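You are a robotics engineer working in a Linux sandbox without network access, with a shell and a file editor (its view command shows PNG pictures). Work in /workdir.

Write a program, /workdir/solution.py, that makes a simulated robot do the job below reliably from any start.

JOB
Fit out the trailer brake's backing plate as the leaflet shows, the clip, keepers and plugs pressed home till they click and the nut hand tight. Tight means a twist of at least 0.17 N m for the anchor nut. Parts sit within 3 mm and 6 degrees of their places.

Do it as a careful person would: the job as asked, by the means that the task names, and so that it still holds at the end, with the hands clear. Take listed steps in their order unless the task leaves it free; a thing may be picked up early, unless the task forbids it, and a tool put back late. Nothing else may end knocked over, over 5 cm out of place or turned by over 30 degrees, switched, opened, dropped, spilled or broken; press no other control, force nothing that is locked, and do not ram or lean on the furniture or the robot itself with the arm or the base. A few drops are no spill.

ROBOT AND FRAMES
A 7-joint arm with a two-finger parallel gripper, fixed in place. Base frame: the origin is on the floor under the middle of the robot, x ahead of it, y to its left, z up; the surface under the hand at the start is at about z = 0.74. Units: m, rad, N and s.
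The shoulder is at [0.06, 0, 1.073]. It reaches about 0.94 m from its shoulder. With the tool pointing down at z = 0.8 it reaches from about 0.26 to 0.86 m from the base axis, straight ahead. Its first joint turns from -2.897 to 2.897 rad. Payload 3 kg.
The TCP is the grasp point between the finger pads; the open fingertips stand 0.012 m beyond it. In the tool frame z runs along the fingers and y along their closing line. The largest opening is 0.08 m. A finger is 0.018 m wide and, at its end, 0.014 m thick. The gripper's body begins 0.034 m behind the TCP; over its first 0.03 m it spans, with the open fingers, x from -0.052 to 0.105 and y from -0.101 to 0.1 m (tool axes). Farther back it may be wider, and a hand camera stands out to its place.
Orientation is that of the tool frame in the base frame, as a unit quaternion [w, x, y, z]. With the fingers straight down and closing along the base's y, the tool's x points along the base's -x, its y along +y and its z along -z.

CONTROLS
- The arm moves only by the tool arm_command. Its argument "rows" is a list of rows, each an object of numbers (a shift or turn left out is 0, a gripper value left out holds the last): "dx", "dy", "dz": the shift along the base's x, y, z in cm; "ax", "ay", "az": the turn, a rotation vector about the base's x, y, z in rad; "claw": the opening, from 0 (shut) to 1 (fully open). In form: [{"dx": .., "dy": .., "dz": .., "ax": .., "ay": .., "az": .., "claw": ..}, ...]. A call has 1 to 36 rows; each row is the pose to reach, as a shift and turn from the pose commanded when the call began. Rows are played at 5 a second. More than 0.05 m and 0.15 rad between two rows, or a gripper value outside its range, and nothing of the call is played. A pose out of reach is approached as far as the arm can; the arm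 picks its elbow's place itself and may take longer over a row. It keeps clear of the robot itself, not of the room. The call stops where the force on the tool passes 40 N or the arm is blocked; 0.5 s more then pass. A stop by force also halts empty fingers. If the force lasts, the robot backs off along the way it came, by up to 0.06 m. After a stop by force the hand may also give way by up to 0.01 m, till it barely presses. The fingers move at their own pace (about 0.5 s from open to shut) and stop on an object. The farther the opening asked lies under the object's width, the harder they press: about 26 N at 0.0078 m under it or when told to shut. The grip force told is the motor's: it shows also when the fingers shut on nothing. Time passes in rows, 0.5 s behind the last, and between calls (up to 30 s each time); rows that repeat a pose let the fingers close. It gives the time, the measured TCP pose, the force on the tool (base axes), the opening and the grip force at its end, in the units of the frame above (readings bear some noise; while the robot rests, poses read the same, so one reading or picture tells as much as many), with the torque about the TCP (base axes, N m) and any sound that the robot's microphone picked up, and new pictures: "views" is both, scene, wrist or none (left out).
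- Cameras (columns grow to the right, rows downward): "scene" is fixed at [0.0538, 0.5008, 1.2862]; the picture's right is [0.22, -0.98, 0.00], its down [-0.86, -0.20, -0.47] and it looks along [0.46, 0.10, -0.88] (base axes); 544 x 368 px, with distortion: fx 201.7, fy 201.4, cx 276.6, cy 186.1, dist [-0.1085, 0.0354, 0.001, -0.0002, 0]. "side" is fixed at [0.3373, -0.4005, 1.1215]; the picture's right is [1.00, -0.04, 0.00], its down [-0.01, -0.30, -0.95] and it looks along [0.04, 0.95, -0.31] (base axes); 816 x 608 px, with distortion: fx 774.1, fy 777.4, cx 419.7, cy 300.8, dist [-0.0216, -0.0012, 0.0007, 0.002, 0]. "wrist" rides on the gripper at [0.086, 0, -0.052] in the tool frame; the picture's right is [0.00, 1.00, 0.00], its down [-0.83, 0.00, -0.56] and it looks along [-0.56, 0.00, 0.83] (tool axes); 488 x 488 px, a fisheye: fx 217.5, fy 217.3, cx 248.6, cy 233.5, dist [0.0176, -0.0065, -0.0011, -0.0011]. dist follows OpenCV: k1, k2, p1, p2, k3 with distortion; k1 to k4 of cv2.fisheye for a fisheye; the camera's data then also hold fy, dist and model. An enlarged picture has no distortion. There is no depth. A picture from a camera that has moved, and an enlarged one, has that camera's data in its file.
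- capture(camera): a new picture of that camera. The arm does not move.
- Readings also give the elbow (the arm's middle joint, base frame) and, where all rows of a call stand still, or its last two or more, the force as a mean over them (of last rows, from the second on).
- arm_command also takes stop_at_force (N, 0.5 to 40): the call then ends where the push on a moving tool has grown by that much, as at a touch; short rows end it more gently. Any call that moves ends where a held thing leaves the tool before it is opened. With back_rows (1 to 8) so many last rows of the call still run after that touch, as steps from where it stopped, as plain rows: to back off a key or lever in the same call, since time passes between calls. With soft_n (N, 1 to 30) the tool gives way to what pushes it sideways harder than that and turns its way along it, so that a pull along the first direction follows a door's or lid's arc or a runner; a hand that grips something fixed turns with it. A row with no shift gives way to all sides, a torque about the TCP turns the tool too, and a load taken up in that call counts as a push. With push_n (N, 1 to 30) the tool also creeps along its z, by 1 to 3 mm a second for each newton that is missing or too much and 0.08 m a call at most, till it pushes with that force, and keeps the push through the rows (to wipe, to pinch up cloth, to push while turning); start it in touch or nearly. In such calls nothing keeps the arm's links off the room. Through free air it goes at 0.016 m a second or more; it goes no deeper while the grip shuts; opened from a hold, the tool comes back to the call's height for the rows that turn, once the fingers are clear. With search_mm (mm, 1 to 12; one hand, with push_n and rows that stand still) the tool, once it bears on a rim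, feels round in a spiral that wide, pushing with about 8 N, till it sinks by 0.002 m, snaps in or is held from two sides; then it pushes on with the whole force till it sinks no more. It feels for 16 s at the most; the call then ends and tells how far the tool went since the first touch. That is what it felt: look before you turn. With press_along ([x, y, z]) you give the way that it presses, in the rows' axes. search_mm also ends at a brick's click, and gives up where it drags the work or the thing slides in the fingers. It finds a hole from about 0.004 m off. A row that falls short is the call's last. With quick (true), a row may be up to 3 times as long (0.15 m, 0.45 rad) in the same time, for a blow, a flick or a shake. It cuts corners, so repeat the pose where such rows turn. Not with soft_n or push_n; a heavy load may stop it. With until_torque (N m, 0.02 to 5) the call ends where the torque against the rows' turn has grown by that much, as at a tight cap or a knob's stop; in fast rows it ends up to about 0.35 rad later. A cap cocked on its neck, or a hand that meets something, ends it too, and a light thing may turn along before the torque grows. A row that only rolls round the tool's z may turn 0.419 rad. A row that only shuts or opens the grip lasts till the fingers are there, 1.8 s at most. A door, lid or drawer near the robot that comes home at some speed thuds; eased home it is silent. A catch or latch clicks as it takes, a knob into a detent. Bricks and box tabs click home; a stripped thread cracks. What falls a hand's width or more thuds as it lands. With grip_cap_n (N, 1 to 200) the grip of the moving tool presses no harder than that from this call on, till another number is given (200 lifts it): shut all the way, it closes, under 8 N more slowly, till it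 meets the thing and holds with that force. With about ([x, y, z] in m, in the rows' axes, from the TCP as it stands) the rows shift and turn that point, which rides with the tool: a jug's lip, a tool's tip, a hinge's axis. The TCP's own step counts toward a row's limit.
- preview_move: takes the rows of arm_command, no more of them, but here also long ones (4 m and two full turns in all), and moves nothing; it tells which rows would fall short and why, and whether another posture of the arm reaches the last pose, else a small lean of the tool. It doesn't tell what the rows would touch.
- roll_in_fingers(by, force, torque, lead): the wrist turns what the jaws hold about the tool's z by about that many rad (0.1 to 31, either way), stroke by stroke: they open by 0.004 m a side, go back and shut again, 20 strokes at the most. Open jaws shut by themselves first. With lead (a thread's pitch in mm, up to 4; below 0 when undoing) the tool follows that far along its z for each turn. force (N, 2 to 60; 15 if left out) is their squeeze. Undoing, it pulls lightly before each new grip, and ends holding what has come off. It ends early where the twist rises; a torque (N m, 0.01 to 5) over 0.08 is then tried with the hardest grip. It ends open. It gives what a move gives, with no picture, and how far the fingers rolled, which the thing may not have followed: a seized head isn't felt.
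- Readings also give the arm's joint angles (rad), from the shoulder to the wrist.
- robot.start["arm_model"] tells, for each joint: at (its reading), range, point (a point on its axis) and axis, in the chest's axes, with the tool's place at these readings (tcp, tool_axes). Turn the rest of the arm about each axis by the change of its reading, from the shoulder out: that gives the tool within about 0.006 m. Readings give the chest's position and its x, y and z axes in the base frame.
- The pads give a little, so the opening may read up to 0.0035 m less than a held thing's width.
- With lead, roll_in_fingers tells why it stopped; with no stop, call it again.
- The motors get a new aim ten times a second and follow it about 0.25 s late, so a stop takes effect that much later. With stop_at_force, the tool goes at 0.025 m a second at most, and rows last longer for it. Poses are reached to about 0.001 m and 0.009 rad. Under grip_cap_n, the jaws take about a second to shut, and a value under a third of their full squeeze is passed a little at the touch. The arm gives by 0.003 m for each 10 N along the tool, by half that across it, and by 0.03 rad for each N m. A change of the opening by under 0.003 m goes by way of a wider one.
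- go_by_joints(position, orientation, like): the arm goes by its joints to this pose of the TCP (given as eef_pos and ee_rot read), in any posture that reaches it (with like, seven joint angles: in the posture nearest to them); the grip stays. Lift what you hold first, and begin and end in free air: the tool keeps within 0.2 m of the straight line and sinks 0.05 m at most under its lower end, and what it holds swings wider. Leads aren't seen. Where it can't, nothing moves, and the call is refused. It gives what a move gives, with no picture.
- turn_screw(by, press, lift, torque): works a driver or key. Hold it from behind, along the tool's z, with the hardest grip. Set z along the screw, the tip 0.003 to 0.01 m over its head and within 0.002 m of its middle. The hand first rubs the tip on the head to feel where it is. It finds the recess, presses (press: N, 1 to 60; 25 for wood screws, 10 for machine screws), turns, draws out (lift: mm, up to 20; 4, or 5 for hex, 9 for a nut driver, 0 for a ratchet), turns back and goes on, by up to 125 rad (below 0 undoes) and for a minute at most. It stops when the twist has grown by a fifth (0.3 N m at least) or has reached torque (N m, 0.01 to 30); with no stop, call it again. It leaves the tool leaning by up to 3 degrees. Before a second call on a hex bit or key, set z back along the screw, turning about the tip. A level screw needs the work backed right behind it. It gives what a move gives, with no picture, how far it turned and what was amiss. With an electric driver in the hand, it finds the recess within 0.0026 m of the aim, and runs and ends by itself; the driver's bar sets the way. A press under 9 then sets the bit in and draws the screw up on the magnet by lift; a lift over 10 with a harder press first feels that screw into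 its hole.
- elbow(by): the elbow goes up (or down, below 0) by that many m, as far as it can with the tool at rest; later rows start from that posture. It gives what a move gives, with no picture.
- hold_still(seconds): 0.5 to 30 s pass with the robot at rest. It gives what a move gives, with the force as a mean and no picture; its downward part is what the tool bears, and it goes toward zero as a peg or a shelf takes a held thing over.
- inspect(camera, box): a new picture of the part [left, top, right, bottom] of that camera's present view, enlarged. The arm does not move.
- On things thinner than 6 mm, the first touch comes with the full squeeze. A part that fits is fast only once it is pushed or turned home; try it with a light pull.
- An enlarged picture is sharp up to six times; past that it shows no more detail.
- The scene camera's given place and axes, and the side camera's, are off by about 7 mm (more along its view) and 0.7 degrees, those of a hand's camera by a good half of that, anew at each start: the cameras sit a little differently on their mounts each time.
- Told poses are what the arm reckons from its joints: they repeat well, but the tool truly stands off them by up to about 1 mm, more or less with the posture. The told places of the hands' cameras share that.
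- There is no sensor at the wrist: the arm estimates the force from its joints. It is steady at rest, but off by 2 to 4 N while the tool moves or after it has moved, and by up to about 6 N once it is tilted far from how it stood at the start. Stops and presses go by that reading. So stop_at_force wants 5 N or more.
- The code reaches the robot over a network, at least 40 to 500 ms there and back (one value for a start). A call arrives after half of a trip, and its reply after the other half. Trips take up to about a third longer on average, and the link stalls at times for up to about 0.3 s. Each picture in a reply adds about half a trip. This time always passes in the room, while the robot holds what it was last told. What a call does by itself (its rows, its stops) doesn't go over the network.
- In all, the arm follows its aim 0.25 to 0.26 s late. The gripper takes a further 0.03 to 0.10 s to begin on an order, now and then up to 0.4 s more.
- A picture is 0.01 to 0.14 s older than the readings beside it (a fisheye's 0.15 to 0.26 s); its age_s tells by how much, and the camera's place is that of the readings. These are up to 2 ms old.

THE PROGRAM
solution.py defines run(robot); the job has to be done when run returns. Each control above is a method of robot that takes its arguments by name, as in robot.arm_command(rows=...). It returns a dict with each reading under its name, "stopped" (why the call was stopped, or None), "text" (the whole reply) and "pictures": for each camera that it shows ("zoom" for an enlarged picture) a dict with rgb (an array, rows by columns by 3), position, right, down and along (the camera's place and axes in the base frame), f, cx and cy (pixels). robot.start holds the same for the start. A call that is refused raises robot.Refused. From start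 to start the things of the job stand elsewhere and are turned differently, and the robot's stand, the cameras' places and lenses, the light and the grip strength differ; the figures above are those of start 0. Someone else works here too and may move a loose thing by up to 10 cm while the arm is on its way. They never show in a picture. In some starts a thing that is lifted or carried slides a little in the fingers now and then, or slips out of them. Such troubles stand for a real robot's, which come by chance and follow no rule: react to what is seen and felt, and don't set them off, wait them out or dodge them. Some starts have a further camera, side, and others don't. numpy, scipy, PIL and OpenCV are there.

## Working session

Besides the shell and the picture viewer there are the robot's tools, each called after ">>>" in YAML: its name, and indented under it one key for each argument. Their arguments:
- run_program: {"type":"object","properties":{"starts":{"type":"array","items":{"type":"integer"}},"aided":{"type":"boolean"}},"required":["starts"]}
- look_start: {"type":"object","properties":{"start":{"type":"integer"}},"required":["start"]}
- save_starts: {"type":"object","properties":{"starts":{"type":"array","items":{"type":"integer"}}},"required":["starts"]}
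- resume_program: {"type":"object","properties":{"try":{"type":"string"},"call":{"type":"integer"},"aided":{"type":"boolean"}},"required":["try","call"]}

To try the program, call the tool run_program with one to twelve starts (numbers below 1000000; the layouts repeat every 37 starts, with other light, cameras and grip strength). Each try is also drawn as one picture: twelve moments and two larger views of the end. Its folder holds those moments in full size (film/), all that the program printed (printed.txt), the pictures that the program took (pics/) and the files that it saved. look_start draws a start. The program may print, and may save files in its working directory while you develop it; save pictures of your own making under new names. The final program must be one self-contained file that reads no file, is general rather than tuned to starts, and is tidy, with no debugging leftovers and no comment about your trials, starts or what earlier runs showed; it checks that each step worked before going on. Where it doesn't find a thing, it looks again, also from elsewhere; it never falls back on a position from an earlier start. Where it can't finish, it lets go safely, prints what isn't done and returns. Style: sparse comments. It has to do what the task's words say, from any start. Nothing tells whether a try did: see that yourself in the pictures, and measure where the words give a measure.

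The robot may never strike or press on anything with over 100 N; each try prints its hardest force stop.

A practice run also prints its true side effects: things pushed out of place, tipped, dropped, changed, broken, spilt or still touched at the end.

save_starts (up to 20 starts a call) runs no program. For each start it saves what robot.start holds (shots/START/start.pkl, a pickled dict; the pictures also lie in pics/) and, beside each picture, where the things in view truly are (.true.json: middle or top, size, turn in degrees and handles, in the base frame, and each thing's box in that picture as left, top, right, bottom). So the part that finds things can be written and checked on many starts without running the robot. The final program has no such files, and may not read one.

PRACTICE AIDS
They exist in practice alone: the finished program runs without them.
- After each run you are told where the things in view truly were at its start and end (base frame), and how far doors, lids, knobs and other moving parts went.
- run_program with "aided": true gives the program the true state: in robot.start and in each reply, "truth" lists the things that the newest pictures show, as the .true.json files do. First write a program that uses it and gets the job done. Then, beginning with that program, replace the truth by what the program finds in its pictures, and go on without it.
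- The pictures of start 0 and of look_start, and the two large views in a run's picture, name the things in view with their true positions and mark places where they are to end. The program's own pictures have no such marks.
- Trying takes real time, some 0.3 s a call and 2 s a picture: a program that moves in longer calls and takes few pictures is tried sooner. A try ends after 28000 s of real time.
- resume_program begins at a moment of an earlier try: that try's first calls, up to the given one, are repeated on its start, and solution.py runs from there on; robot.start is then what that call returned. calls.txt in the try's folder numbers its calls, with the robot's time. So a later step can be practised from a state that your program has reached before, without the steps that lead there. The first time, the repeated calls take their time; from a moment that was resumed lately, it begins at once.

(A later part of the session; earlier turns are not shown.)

```bash
cd /workdir && ls && wc -l src/*.py && cat src/d_see.py
```

```text
__pycache__
all.txt
ba.py
base.py
build.py
data0.pkl
dev.py
devrun.py
e1.py
e2.py
e3.py
ed.py
final.py
fitbig.py
fitplate.py
fitplate2.py
fitplate3.py
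fitsmall.py
lst.py
mont.py
pfit.py
pics
runs
shots
show.py
solution.py
src
start0
stub.py
summ.py
t1.py
t10.py
t11.py
t12.py
t13.py
t14.py
t15.py
t16.py
t17.py
t18.py
t19.py
t2.py
t20.py
t21.py
t3.py
t4.py
t5.py
t6.py
t7.py
t8.py
t9.py
tcal.py
tmp
x0.npy
x0b.npy
   394 src/a_geo.py
   170 src/b_models.py
   198 src/c_arm.py
   565 src/d_see.py
   411 src/e_plan.py
   615 src/f_job.py
  2353 total


# ---------------------------------------------------------------- finding the plate

def blue_centre(view, level):
    """Where the blue disc in the plate's middle lies on the given level, and which way its label is."""
    tones = view.tones(0.8)
    best = None
    for bluer in np.arange(0.25, 0.75, 0.07):
        blue = (tones[..., 2] - tones[..., 0] > bluer) & (tones[..., 2] - tones[..., 1] > 0.4 * bluer)
        count, labels = cv2.connectedComponents(cv2.morphologyEx(blue.astype(np.uint8), cv2.MORPH_OPEN, np.ones((3, 3))))
        for k in range(1, count):
            px = np.argwhere(labels == k)[:, ::-1]
            if not 60 < len(px) < 9000 or not view.inside(px, 2).all():
                continue
            flat = view.on_level(px, level)[:, :2].astype(np.float32)
            centre, radius = cv2.minEnclosingCircle(flat)
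            filled = cv2.contourArea(cv2.convexHull(flat / MM)) * MM ** 2 / (np.pi * radius ** 2)
            error = abs(np.log(radius / 0.035)) + abs(filled - 0.85)
            if error < 0.35 and (best is None or error < best[0]):
                best = error, np.r_[centre, level], radius
    if best is None:
        return None
    _, centre, radius = best
    around = np.array([heading(a) for a in np.radians(np.arange(0, 360, 4))])
    px = view.project(centre + radius * np.linspace(0.55, 0.85, 6)[:, None, None] * around)
    red = sample(tones, px)[..., 0].mean(0)
    white = np.maximum(red - np.median(red) - 0.15, 0)
    return (centre, bearing(white @ around)) if white.any() else None


def fit_plate_and_mount(views, T, mount_error, stages):
    """Fits the plate's pose and the error of the camera's mounting together."""
    prior = T
    sigma = np.r_[0.02, 0.02, 0.001, 0.0005, 0.0005, 0.2, [0.006] * 3, [0.007] * 3]
    for shape, reach in stages:
        for view in views:
            view.cam = view.told @ mount_error
        terms = [edge_terms(view, shape, T, reach, with_camera=True) for view in views]
        step = robust_step(terms, reach, np.r_[difference(T, prior), difference(mount_error, np.eye(4))], sigma)
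        T, mount_error = nudged(T, step[:6]), mount_error @ nudged(np.eye(4), step[6:])
    for view in views:
        view.cam = view.told @ mount_error
    return T, mount_error


def plate_grey(views, plate):
    """The colour of the plate's face in this light."""
    face = apply(plate, [r * heading(a) for r in (0.05, 0.08, 0.115) for a in np.arange(0, 2 * np.pi, 0.1)])
    return np.median(np.vstack([sample(v.rgb, v.project(face[v.sees(face)])[None])[0] for v in views]), 0)


# ---------------------------------------------------------------- what stands on the table

CELL = 1 * MM
CONVINCING = 0.4
MAP_CORNER, MAP_SIZE = np.array([-0.68, -0.34]), (1400, 900)


def cells(points):
    index = ((points[..., :2] - MAP_CORNER) / CELL + 0.5).astype(np.int32)
    return np.clip(index[..., 0], 0, MAP_SIZE[0] - 1), np.clip(index[..., 1], 0, MAP_SIZE[1] - 1)


def disc(radius):
    n = int(round(radius / CELL))
    return (norm(np.mgrid[-n:n + 1, -n:n + 1].T) <= n + 0.3).astype(np.uint8)


class Part:
    def __init__(self, kind, T, quality=1.0):
        self.kind, self.T, self.quality = kind, T, quality
        self.fitted = self.confirmed = self.doubted = False
        self.tries, self.play = 0, 0.008

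    @property
    def centre(self):
        return apply(self.T, self.kind.middle)


class Bench:
    """The table as a map of heights in the frame where the plate first lay, with the parts that were seen on it."""

    def __init__(self, plate):
        self.frame = self.plate = plate
        self.parts, self.leaflet = [], None
        self.chart()

    def chart(self):
        """Maps what stands fast, and what loose parts can rest on."""
        fixed = np.full(MAP_SIZE, TABLE, np.float32)
        (u0, u1), (v0, v1) = cells(np.array([BOARD_X, BOARD_Y]).T)
        fixed[u0:u1 + 1, v0:v1 + 1] = BOARD
        self.stamp(fixed, np.vstack([HOLDER_POINTS, self.local(apply(self.plate, PLATE_POINTS))]))
        self.fixed = fixed = cv2.morphologyEx(fixed, cv2.MORPH_CLOSE, np.ones((2, 2)))
        ground = fixed.copy()
        for part in self.parts:
            if part.fitted:
                self.stamp(ground, self.local(apply(part.T, part.kind.cloud)))
        ground = cv2.morphologyEx(ground, cv2.MORPH_CLOSE, np.ones((2, 2)))
        self.floor, self.reach_up = cv2.erode(ground, disc(2 * MM)), cv2.dilate(ground, disc(2 * MM))
        fixed[:, :cells(np.array([0, TABLE_Y[0] - 0.006]))[1]] = TABLE - 0.04
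        (sill, wall), (end, _) = cells(np.array([[SILL_X, SILL_Y], [WALL_X, 0]]))
        fixed[sill:, :end], fixed[wall:] = SILL_TOP, 2.0
        if self.leaflet is not None:
            self.stamp(fixed, self.local(apply(self.leaflet, LEAFLET_POINTS)))

    def follow_plate(self, view):
        """Moves the plate and what is fitted to it, if a wide picture shows that it has been pushed. True if so."""
        sigma, shown = [0.02, 0.02, 0.0005, 0.0005, 0.0005, 0.2], support(view, PLATE, self.plate, 2)[0]
        shifts = [0 * X] + [0.01 * heading(a) for a in np.arange(6) * np.pi / 3] * (shown < 0.64)
        fits = [refine([view], PLATE, shifted(self.plate, shift), (12, 8, 5, 3, 2), sigma, spacing=6) for shift in shifts]
        share, plate = max(((support(view, PLATE, T, 2)[0], T) for T in fits), key=lambda fit: fit[0])
        if share < max(0.6, shown + 0.05) or norm(difference(plate, self.plate) * [1, 1, 0, 0, 0, 0.1]) < 1.8 * MM:
            return False
        log("plate moved", difference(plate, self.plate) / MM, shown, share)  # dev
        for part in self.parts:
            if part.fitted:
                part.T = plate @ inv(self.plate) @ part.T
        self.plate = plate
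        self.chart()
        return True

    @staticmethod
    def stamp(heights, points):
        np.maximum.at(heights, cells(points), points[:, 2].astype(np.float32))

    def local(self, points):
        return apply(inv(self.frame), points)

    def heights(self, without=None):
        heights = self.fixed.copy()
        for part in self.parts:
            if part is not without:
                self.stamp(heights, self.local(apply(part.T, part.kind.cloud)))
        return heights

    def gap(self, kind, T):
        """How far a part at T hangs above what it would rest on."""
        points = self.local(apply(T, kind.sparse))
        return (points[:, 2] - self.floor[cells(points)]).min()

    def settle(self, kind, T, eye):
        """T moved along the line of sight until the part rests."""
        ray = apply(T, kind.middle) - eye
        for _ in range(2):
            T = shifted(T, -ray * self.gap(kind, T) / ray[2])
        return T

    def bears(self, kind, T):
        """Whether a part at T is borne on all sides of its middle."""
        points, centre = self.local(apply(T, kind.cloud)), self.local(apply(T, kind.middle))
        touch = points[points[:, 2] < self.reach_up[cells(points)] + 1.2 * MM]
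        if any(norm(p.centre - apply(T, kind.middle)) < p.kind.radius + kind.radius - 3 * MM for p in self.parts
               if p.kind.round and not p.fitted):
            return True
        return len(touch) > 2 and cv2.pointPolygonTest(cv2.convexHull((touch[:, :2] / MM).astype(np.float32)),
                                                       tuple(centre[:2] / MM), True) > -1

    def on_table(self, view, px):
        u, v, _ = np.moveaxis(self.local(view.on_level(px, self.plate[2, 3] + TABLE)), -1, 0)
        return (TABLE_X[0] < u) & (u < TABLE_X[1]) & (TABLE_Y[0] < v) & (v < TABLE_Y[1])

    def plain(self, view, px):
        """Which pixels have the board or the mat behind them, not the plate or the floor."""
        off_centre = norm(view.on_level(px, self.plate[2, 3] + 2 * MM) - self.plate[:3, 3])
        return self.on_table(view, px) & (off_centre > PLATE_RADIUS + 3 * MM)

    def missing(self, kind):
        return kind.count - sum(part.kind is kind for part in self.parts)

    def convincing(self, part):
        """The score from which a close sighting counts; the plate is a poorer background than the table."""
        return 0.5 if not self.on_plate(part.centre, 0.01) else 0.3 if part.kind.round else 0.42

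    def on_plate(self, point, margin=0.0):
        return norm(point[:2] - self.plate[:2, 3]) < PLATE_RADIUS + margin

    def blockers(self, centre, without=None):
        near = [p for p in self.parts if p is not without and norm(p.centre - centre) < p.kind.radius + 0.07]
        return [(p.kind.shape, p.T) for p in near] + [(PLATE_FITTINGS, self.plate)] * int(self.on_plate(centre, 0.015))


# ---------------------------------------------------------------- telling the parts in a picture

# Log red over green, log blue over green (both against the plate's grey), and their spread.
PAINTS = {"wood": (0.18, -0.345, 0.05), "mat": (-0.21, -0.175, 0.04), "neutral": (0.0, -0.03, 0.04),
          "green": (-0.55, -0.475, 0.1), "gold": (0.2, -0.8, 0.08), "red": (1.03, -0.145, 0.15),
          "copper": (0.51, -0.265, 0.06), "blue": (-0.35, 0.4, 0.1)}


def materials(rgb, white):
    """For each material, how likely each pixel shows it."""
    tones = np.log(rgb.astype(np.float32) / white.astype(np.float32) + 0.05)
    red, blue, light = tones[..., 0] - tones[..., 1], tones[..., 2] - tones[..., 1], tones.mean(-1)
    like = {}
    for name, (r, b, spread) in PAINTS.items():
        warm, tint = (red - r - blue + b) / (spread + 0.05), (red - r + blue - b) / spread
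        like[name] = 1 / (1 + (warm ** 2 + tint ** 2) / 8) ** 3
    total = sum(like.values())
    like = {name: value / total for name, value in like.items()}
    like["steel"] = like["neutral"] * np.clip((light + 1.1) / 0.5, 0, 1)
    like["dark"] = like["neutral"] * np.clip((-0.4 - light) / 0.35, 0, 1)
    return like


def dots(view, px):
    mask = np.zeros(view.size[::-1], np.uint8)
    mask[tuple(np.round(px).astype(int).T[::-1])] = 1
    return mask


def probes(view, kind, T):
    """Pixel places on the part's edges, on its body, just outside it and on its smooth faces; the edges' angles."""
    px, normal = edge_pixels(view, T, *edge_points(kind.shape, *outline(view, kind.shape, T, 2.0)))
    mask = silhouette(view, kind.shape, T).astype(np.uint8)
    body = cv2.erode(mask, np.ones((3, 3))) & silhouette(view, kind.shape, T, 0.55)
    outside = cv2.dilate(mask, np.ones((9, 9))) - cv2.dilate(mask, np.ones((5, 5)))
    smooth = mask > cv2.dilate(dots(view, px), disc(2 * CELL))
    areas = [np.argwhere(m)[::int(m.sum()) // 61 + 1, ::-1].astype(float) for m in (body, outside, smooth)]
    return [px] + areas, np.arctan2(normal[:, 1], normal[:, 0])


def round_probes(view, kind, T):
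    """The same for a round part in the middle of a facing view, from a store of upright drawings."""
    C = inv(view.cam) @ T
    slant = int(round(np.degrees(np.arccos(np.clip(-C[2, 2], -1, 1))) / 4))
    distance = 1.3 ** round(np.log(C[2, 3]) / np.log(1.3))
    if (slant, distance) not in kind.templates:
        half = int(kind.radius / kind.scale * 1.15) + 8
        blank = View(dict(rgb=np.zeros((2 * half + 1, 2 * half + 1, 3), np.uint8), position=(0, 0, 0), right=X, down=Y,
                          along=Z, f=distance / kind.scale, cx=half, cy=half))
        groups, angle = probes(blank, kind, pose(distance * Z, rot(np.radians(180 - 4 * slant) * Y)))
        kind.templates[slant, distance] = [px - half for px in groups], angle
    groups, angle = kind.templates[slant, distance]
    turn = bearing(C[:3, 2])
    R = rot(turn * Z)[:2, :2].T * view.focal[0] * kind.scale / C[2, 3]
    middle = view.pixels(C[:3, 3])
    return [px @ R + middle for px in groups], angle + turn


class Judge:
    """Scores poses of one kind of part by the edges and colours of a facing view."""

    def __init__(self, bench, view, kind, centre, reach):
        self.kind, self.reach = kind, int(reach / kind.scale)
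        self.view = view = view.facing(centre, 1.2 * kind.radius + reach + 9 * kind.scale, kind.scale)
        tones = view.tones(0.6)
        slope = [cv2.Sobel(tones, -1, *d, ksize=3) / 8 for d in ((1, 0), (0, 1))]
        grey = [s.mean(-1) for s in slope]
        hue = [s - g[..., None] for s, g in zip(slope, grey)]
        xx, xy, yy = (grey[i] * grey[j] + 3 * (hue[i] * hue[j]).sum(-1) for i, j in ((0, 0), (0, 1), (1, 1)))
        power = xx + yy + 1e-9
        ridge = power / (power + 0.03 ** 2) * np.sqrt(power / cv2.dilate(power, np.ones((5, 5))))
        channels = [ridge * ((np.cos(a) ** 2 * xx + np.sin(2 * a) * xy + np.sin(a) ** 2 * yy) / power) ** 3
                    for a in np.arange(8) * np.pi / 8]
        like = materials(view.rgb, view.white)
        own = np.minimum(sum(like[name] for name in kind.materials), 1)
        self.seen = view.known.copy()
        for shape, T in [view.hand] * bool(view.hand):
            self.seen &= ~silhouette(view, shape, T)
        beside = own.copy()
        if "steel" in kind.materials:
            grey = ~bench.plain(view, np.mgrid[:len(own), :len(own)].T)
            own[grey], beside[grey] = 0.6 * own[grey], 0.2
        for shape, T in view.blockers:
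            taken = silhouette(view, shape, T)
            own[taken] = 0.3 if shape.materials & kind.shape.materials else np.maximum(own[taken], 0.3)
            beside[taken] = 0.2
            px, normal = edge_pixels(view, T, *edge_points(shape, *outline(view, shape, T, 1.5)))
            for k, channel in enumerate(channels):
                along = px[abs(normal @ heading(k * np.pi / 8)[:2]) > 0.85]
                known = cv2.dilate(dots(view, along), disc(2 * CELL)) > 0
                channel[known] = np.minimum(channel[known], 0.3)
        self.channels = np.array([np.where(self.seen, c, unseen) for c, unseen in
                                  zip(channels + [own, beside, ridge ** 2], [0.3] * 8 + [0.5, 0.2, 0.1])], np.float32)

    def scan(self, marks, reach):
        """The best score of the probes within so many pixels, and the shift that gives it."""
        groups, angle = marks
        counts = [len(px) for px in groups]
        if min(counts[:2]) < 5:
            return 0.0, np.zeros(2)
        n = self.view.size[0]
        spots = np.clip(np.round(np.vstack(groups)).astype(int), reach, n - 1 - reach)
        channel = np.r_[np.round(angle * 8 / np.pi).astype(int) % 8, np.repeat([8, 9, 10], counts[1:])]
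        weight = np.repeat(np.array([0.65, 0.35, -0.3, -0.3 * (self.kind.radius < 0.03)]) / np.maximum(counts, 1), counts)
< truncated lines 352-353 >
....take(
            ((channel * n + spots[:, 1]) * n + spots[:, 0])[:, None] + (shifts[:, 1] * n + shifts[:, 0]))
        return float(score.max()), shifts[score.argmax()]

    def rate(self, T, reach=0):
        return self.scan(probes(self.view, self.kind, T), reach)[0]


def attitudes(kind):
    """The ways that a part may lie, and whether each is a leaning one."""
    if not kind.round:
        return [(rot(a * Z), False) for a in np.radians(np.arange(0, 360, 4))]
    step = np.radians(90 / np.ceil(kind.radius / (4.5 * kind.scale) * np.pi / 2))
    found = []
    for tilt in np.arange(0, np.pi + 1e-6, step):
        if kind.tilts[0] - 1 < np.degrees(tilt) < kind.tilts[1] + 1:
            span = np.pi if kind.reversible and np.sin(tilt) > 0.999 else 2 * np.pi
            turns = np.linspace(0, span, int(span * np.sin(tilt) / step) + 1, endpoint=False)
            found += [(rot(a * Z) @ rot(tilt * Y), abs(np.sin(2 * tilt)) > 0.01) for a in turns]
    return found


def polish(views, kind, T, sigma, scale):
    """Refines a pose on facing views; sigma says how far it may stray."""
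    close = [view.facing(apply(T, kind.middle), 1.15 * kind.radius + 12 * scale, scale) for view in views]
    reaches = [r for r in (14, 9, 6) if r * scale < 4.5 * kind.scale] + [4, 2.5, 2]
    centred = pose(-kind.middle)
    fit = refine(close, kind.centred, T @ inv(centred), reaches, sigma) @ centred
    if kind.round and kind.name != "nut":
        fit = pose(fit[:3, 3], swing(T[:3, 2], fit[:3, 2]) @ T[:3, :3])
    return fit


def greyness(views, points):
    """How far the pictures show these points as neither coloured nor wooden."""
    seen = [materials(sample(v.rgb, v.project(points[v.sees(points)])[None]), v.white)["neutral"][0]
            for v in views if v.sees(points).any()]
    return np.concatenate(seen + [[0.5]]).mean()


def glance(judge, T, reach):
    """The best score of a pose shifted across the view by up to so many pixels, and the shifted pose."""
    kind, view = judge.kind, judge.view
    score, shift = judge.scan((round_probes if kind.round else probes)(view, kind, T), reach)
    return score, shifted(T, view.cam[:3, :2] @ shift * kind.scale)


def ranged(bench, judge, T, eye):
    """A round part's pose, moved along the first line of sight to where a second picture shows it."""
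    kind, ray = judge.kind, unit(T[:3, 3] - eye)
    options = []
    for depth in np.arange(-12, 21, 2) * MM:
        there = shifted(T, depth * ray)
        gap = bench.gap(kind, there)
        rests = abs(gap) < 1.5 * MM
        if depth == 0 or gap > -1.5 * MM:
            score = glance(judge, there, 1)[0] - 0.1 * (not rests) - 0.03 * (depth != 0)
            options.append((score, shifted(there, -gap * rests * Z)))
    return max(options, key=lambda option: option[0])[1]


def tipped(bench, judges, kind, T):
    """The likeliest poses near T of a shoe or the lever that lies across something."""
    eye, middle = judges[0].view.cam[:3, 3], apply(T, kind.middle)
    turns = [rot(tilt * heading(a)) @ rot(yaw * Z) for tilt in (0.15, 0.3, 0.46, 0.64)
             for a in np.arange(0, 2 * np.pi, 0.17 / tilt) for yaw in (-0.16, -0.08, 0, 0.08, 0.16)]
    guesses = [glance(judges[0], bench.settle(kind, pose(middle, R @ T[:3, :3]) @ pose(-kind.middle), eye), 9) for R in turns]
    ray = unit(middle - eye)
    guesses = [shifted(T, depth * ray) for _, T in sorted(guesses, key=lambda guess: -guess[0])[:10]
               for depth in np.arange(-20, 21, 5) * MM]
    return sorted(guesses, key=lambda T: -sum(judge.rate(T, 1) for judge in judges))[:3]


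def recognise(bench, views, kind, near, reach, fine=False):
    """The likeliest pose of such a part within reach of a point."""
    judges = [Judge(bench, view, kind, near, reach) for view in views]
    first, scale = judges[0], kind.scale * (0.4 if fine else 0.7)

    def assess(T, leaning):
        tilt = 0.15 if leaning or kind.name == "adjuster" else 0.002 if kind.round else 0.04
        sigma = [0.005, 0.005, 0.002 if leaning else 0.001, tilt, tilt, 0.15]
        fit = polish(views, kind, T, sigma, scale)
        if not kind.round:
            slid = [fit @ pose(R=rot(a * Z)) for a in np.radians(np.arange(-7.5, 8, 1.5))]
            fit = polish(views, kind, max(slid, key=judges[-1].rate), sigma, scale)
        quality = np.mean([judge.rate(fit) for judge in judges])
        quality -= 0.015 * leaning + (0.07 if kind.round and not bench.bears(kind, fit) else 0)
        if "shoe" in kind.name:
            grey = greyness(views, apply(fit, kind.lining))
            quality += 0.2 * (grey - 0.5) * (1 if kind.name == "grey shoe" else -1)
        return Part(kind, fit, quality)

    guesses = []
    for R, leaning in attitudes(kind):
        score, T = glance(first, pose(near - R @ kind.middle, R), first.reach)
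        guesses.append((score - 0.03 * leaning, leaning, T))
    guesses.sort(key=lambda guess: -guess[0])
    results, tried = [], {False: [], True: []}
    for score, leaning, T in guesses:
        if score < guesses[0][0] - 0.12 or (results and score < 0.35):
            break
        mark = T[:3, 2 if kind.round else 0]
        if len(tried[leaning]) == 2 + fine or any(
                (abs(mark @ m) if kind.reversible else mark @ m) > 0.92 for m in tried[leaning]):
            continue
        tried[leaning].append(mark)
        T = bench.settle(kind, T, first.view.cam[:3, 3])
        if kind.round and fine:
            T = ranged(bench, judges[-1], T, first.view.cam[:3, 3])
        results += [assess(T @ pose(R=rot(spin * Z)), leaning) for spin in ((0, 0.35, 0.7) if kind.name == "nut" else (0,))]
    best = max(results, key=lambda part: part.quality)
    if fine and not kind.round and best.quality < 0.7:
        results += [assess(T, True) for T in tipped(bench, judges, kind, best.T)]
    return max(results, key=lambda part: part.quality)


# ---------------------------------------------------------------- taking stock

class Mosaic:
    """The pictures laid side by side on one level of the plate's frame."""
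    STEP = 2 * MM

    def __init__(self, bench, views, level):
        self.views = [view for view in views if view.dist is None]
        self.grid = np.dstack(np.meshgrid(np.arange(*TABLE_X, self.STEP), np.arange(TABLE_Y[0] - 0.02, 0.4, self.STEP)))
        self.points = apply(bench.frame, np.dstack([self.grid, np.full(self.grid.shape[:2], level)]))
        rgb = np.full(self.points.shape, 128, np.uint8)
        best = np.zeros(self.grid.shape[:2])
        self.source, self.plain = np.full(best.shape, -1), np.zeros(best.shape, bool)
        self.px = np.zeros(self.grid.shape, int)
        for k, view in enumerate(self.views):
            u = bench.local(view.on_level(view.size * np.array([[0, 0], [0, 1], [1, 0], [1, 1]]), self.points[0, 0, 2]))[:, 0]
            strip = np.s_[:, slice(*np.searchsorted(self.grid[0, :, 0], [u.min(), u.max()]))]
            points = self.points[strip]
            if not points.size:
                continue
            px = view.project(points)
            worth = unit(view.cam[:3, 3] - points)[..., 2] * view.sees(points)
            take = worth > best[strip]
            rgb[strip][take] = sample(cv2.GaussianBlur(view.rgb, (0, 0), 1.0), px)[take]
            best[strip][take], self.source[strip][take], self.px[strip][take] = worth[take], k, px[take]
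            self.plain[strip][take] = bench.plain(view, px[take])
        self.like = materials(rgb, views[0].white)
        self.open = self.source >= 0

    def explain(self, shape, T, margin=2):
        """Strikes out what the shape covers, and so many pixels round it."""
        for k, view in enumerate(self.views):
            mine = self.source == k
            if mine.any():
                mask = cv2.dilate(silhouette(view, shape, T).astype(np.uint8), disc(margin * CELL))
                self.open[mine] &= mask[self.px[mine][:, 1], self.px[mine][:, 0]] == 0

    def stencil(self, points, yaw, half):
        mask = np.zeros((2 * half + 1, 2 * half + 1), np.float32)
        spots = np.round(points[:, :2] @ rot(yaw * Z)[:2, :2].T / self.STEP).astype(int) + half
        mask[spots[:, 1], spots[:, 0]] = 1
        return mask

    def seeds(self, kind, area, count):
        """Places with enough of the part's colours."""
        own = (np.minimum(sum(self.like[name] for name in kind.materials), 1) * self.open * area).astype(np.float32)
        if kind.round:
            fit = np.subtract(*(cv2.GaussianBlur(own, (0, 0), k * kind.radius / self.STEP) for k in (0.45, 1.3)))
        else:
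            stencils = (self.stencil(kind.cloud - kind.middle, yaw, int(kind.radius / self.STEP) + 2)
                        for yaw in np.arange(0, 2 * np.pi, 0.25))
            fit = 0
            for stencil in stencils:
                fit = np.maximum(fit, cv2.filter2D(own, -1, stencil / stencil.sum(), borderType=cv2.BORDER_CONSTANT) - 0.3)
        found = []
        while len(found) < count and fit.max() > 0.1:
            at = np.unravel_index(fit.argmax(), fit.shape)
            found.append(self.points[at])
            fit[norm(self.grid - self.grid[at]) < 1.3 * kind.radius] = 0
        return found


def find_leaflet(bench, views):
    """The leaflet's pose, from where its lower edge meets the mat."""
    mosaic = Mosaic(bench, views, TABLE)
    behind = mosaic.grid[..., 1] > BOARD_Y[1] + 0.005
    paper = ((1 - 2 * mosaic.like["mat"]) * (mosaic.open & behind)).astype(np.float32)
    u, v = np.mgrid[-0.24:0.24:MM, -0.02:0.04:MM].reshape(2, -1)
    within = (abs(u) < 0.21) & (v > 0)
    best = 0.25, None
    for yaw in np.arange(-0.8, 0.8, 0.03):
        inner, outer = (mosaic.stencil(np.c_[u, v][m], yaw, 124) for m in (within, ~within))
        fit = cv2.filter2D(paper, -1, 0.5 * (inner / inner.sum() - outer / outer.sum()), borderType=cv2.BORDER_CONSTANT)
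        at = np.unravel_index(fit.argmax(), fit.shape)
        if fit[at] > best[0]:
            best = fit[at], pose(mosaic.points[at], bench.frame[:3, :3] @ rot(yaw * Z))
    return best[1]


def best_views(views, kind, centre):
    """The pictures that show most of a part's surroundings, the sharper and steeper ones first."""
    around = centre + kind.radius * np.array([0 * Z] + [heading(a) for a in np.arange(8) * np.pi / 4])
    ranked = sorted(((v.sees(around, 6).mean(), unit(v.cam[:3, 3] - centre)[2] - 0.3 * (v.dist is not None), k)
                     for k, v in enumerate(views)), reverse=True)
    return [views[k] for n, (share, worth, k) in enumerate(ranked) if n == 0 or (
        share > (0.9 if kind.round else 0.3) and worth > 0.6 and views[k].dist is None)][:2 if kind.round else 3]


RIVALS = [("brown shoe", "grey shoe"), ("lever",), ("magnet",), ("washer",), ("adjuster",), ("keeper",),
          ("red spring",), ("green spring",), ("plug", "seat", "clip", "nut")]


def take_stock(bench, views):
    """Finds the loose parts anew, but for those that were seen closely and are still there."""
    bench.parts = [p for p in bench.parts if p.fitted or p.confirmed and Judge(
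        bench, best_views(views, p.kind, p.centre)[0], p.kind, p.centre, 0).rate(p.T, 2) > CONVINCING]
    mosaic = Mosaic(bench, views, BOARD + 9 * MM)
    for part in bench.parts:
        mosaic.explain(part.kind.shape, part.T)
    if bench.leaflet is not None:
        mosaic.explain(LEAFLET, bench.leaflet, 12)
    for names in RIVALS:
        kinds = [KINDS[name] for name in names if bench.missing(KINDS[name])]
        candidates = []
        for kind in kinds:
            for seed in mosaic.seeds(kind, mosaic.plain, sum(map(bench.missing, kinds)) + (2 if kind.round else 0)):
                chosen = best_views(views, kind, seed)
                for view in chosen:
                    view.blockers = bench.blockers(seed) if kind.round else []
                candidates.append(recognise(bench, chosen, kind, seed, 0.35 * kind.radius + 0.004))
        for part in sorted(candidates, key=lambda part: -part.quality):
            clash = any(norm((part.centre - p.centre)[:2]) < (0.015 if part.kind.round else 0.04)
                        for p in bench.parts if p.kind.name in names)
            if part.quality > CONVINCING and bench.missing(part.kind) and not clash:
                bench.parts.append(part)
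                mosaic.explain(part.kind.shape, part.T)


def find_on_plate(bench, views, kind):
    """The likeliest places of a loose part of this kind on the plate or against it."""
    reach = 0.018 if kind.round else 0.03
    marks = np.arange(-8, 9) * 1.8 * reach
    candidates, found = [], []
    for seed in (apply(bench.plate, [u, v, 0.012]) for u in marks for v in marks):
        if views and bench.on_plate(seed, 0.012 if kind.round else 0.05):
            chosen = best_views(views, kind, seed)
            for view in chosen:
                view.blockers = bench.blockers(seed)
            candidates.append(recognise(bench, chosen, kind, seed, reach))
    for part in sorted(candidates, key=lambda part: -part.quality):
        if not any(p.kind is kind and norm(p.centre - part.centre) < min(kind.radius, 0.025) for p in bench.parts + found):
            found.append(part)
    return found[:4]


def find_in_hand(bench, view, kind, hold):
    """The pose of a part that was last seen in the fingers at hold, and the share of its edges that show."""
    firm = 0.004 if kind.round and kind.name != "adjuster" else 0.02
    sigma = in_axes(view.tool, [1.5 * MM, 0.7 * MM, 1.5 * MM, firm, 0.03, firm])
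    expected = apply(view.tool @ hold, kind.middle)
    judge = Judge(bench, view, kind, expected, 0.008)
    sharp = view.facing(expected, 1.3 * kind.radius + 0.008, 0.3 * kind.scale)
    down = unit(-view.tool[2, :3] * [1, 0, 1])
    turn = min(0.15, 0.003 / kind.radius)
    slides = [view.tool @ pose(sunk * MM * down, rot(turns * turn * Y)) @ hold
              for sunk in np.arange(-4, 11) for turns in range(-3, 4)]
    fits = []
    for k, fit in enumerate([view.tool @ hold] + sorted(slides, key=lambda guess: -judge.rate(guess))[:4]):
        for _ in range(1 + (k > 0)):
            fit = polish([view], kind, fit, sigma, 0.3 * kind.scale)
        edges = support(sharp, kind.shape, fit)[0]
        fits.append((edges + 0.5 * judge.rate(fit) - 0.08 * (k > 0) - 0.2 * norm(difference(fit, view.tool @ hold)[3:]),
                     edges, fit))
    _, edges, T = max(fits, key=lambda found: found[0])

    # One picture tells little of a small part's distance, and parts slide downward rather than sideways.
    moved_by, ray = apply(T, kind.middle) - expected, unit(expected - view.cam[:3, 3])
    across = norm(np.cross(moved_by, ray))
    axes = np.array([np.cross(Y, down) / (0.5 * MM), down / (0.5 * MM + across)]) @ view.tool[:3, :3].T
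    nearer = -(axes @ ray) @ (axes @ moved_by) / (norm(axes @ ray) ** 2 + (kind.radius / 4e-5) ** 2)
    return shifted(T, kind.round * nearer * ray), edges
```

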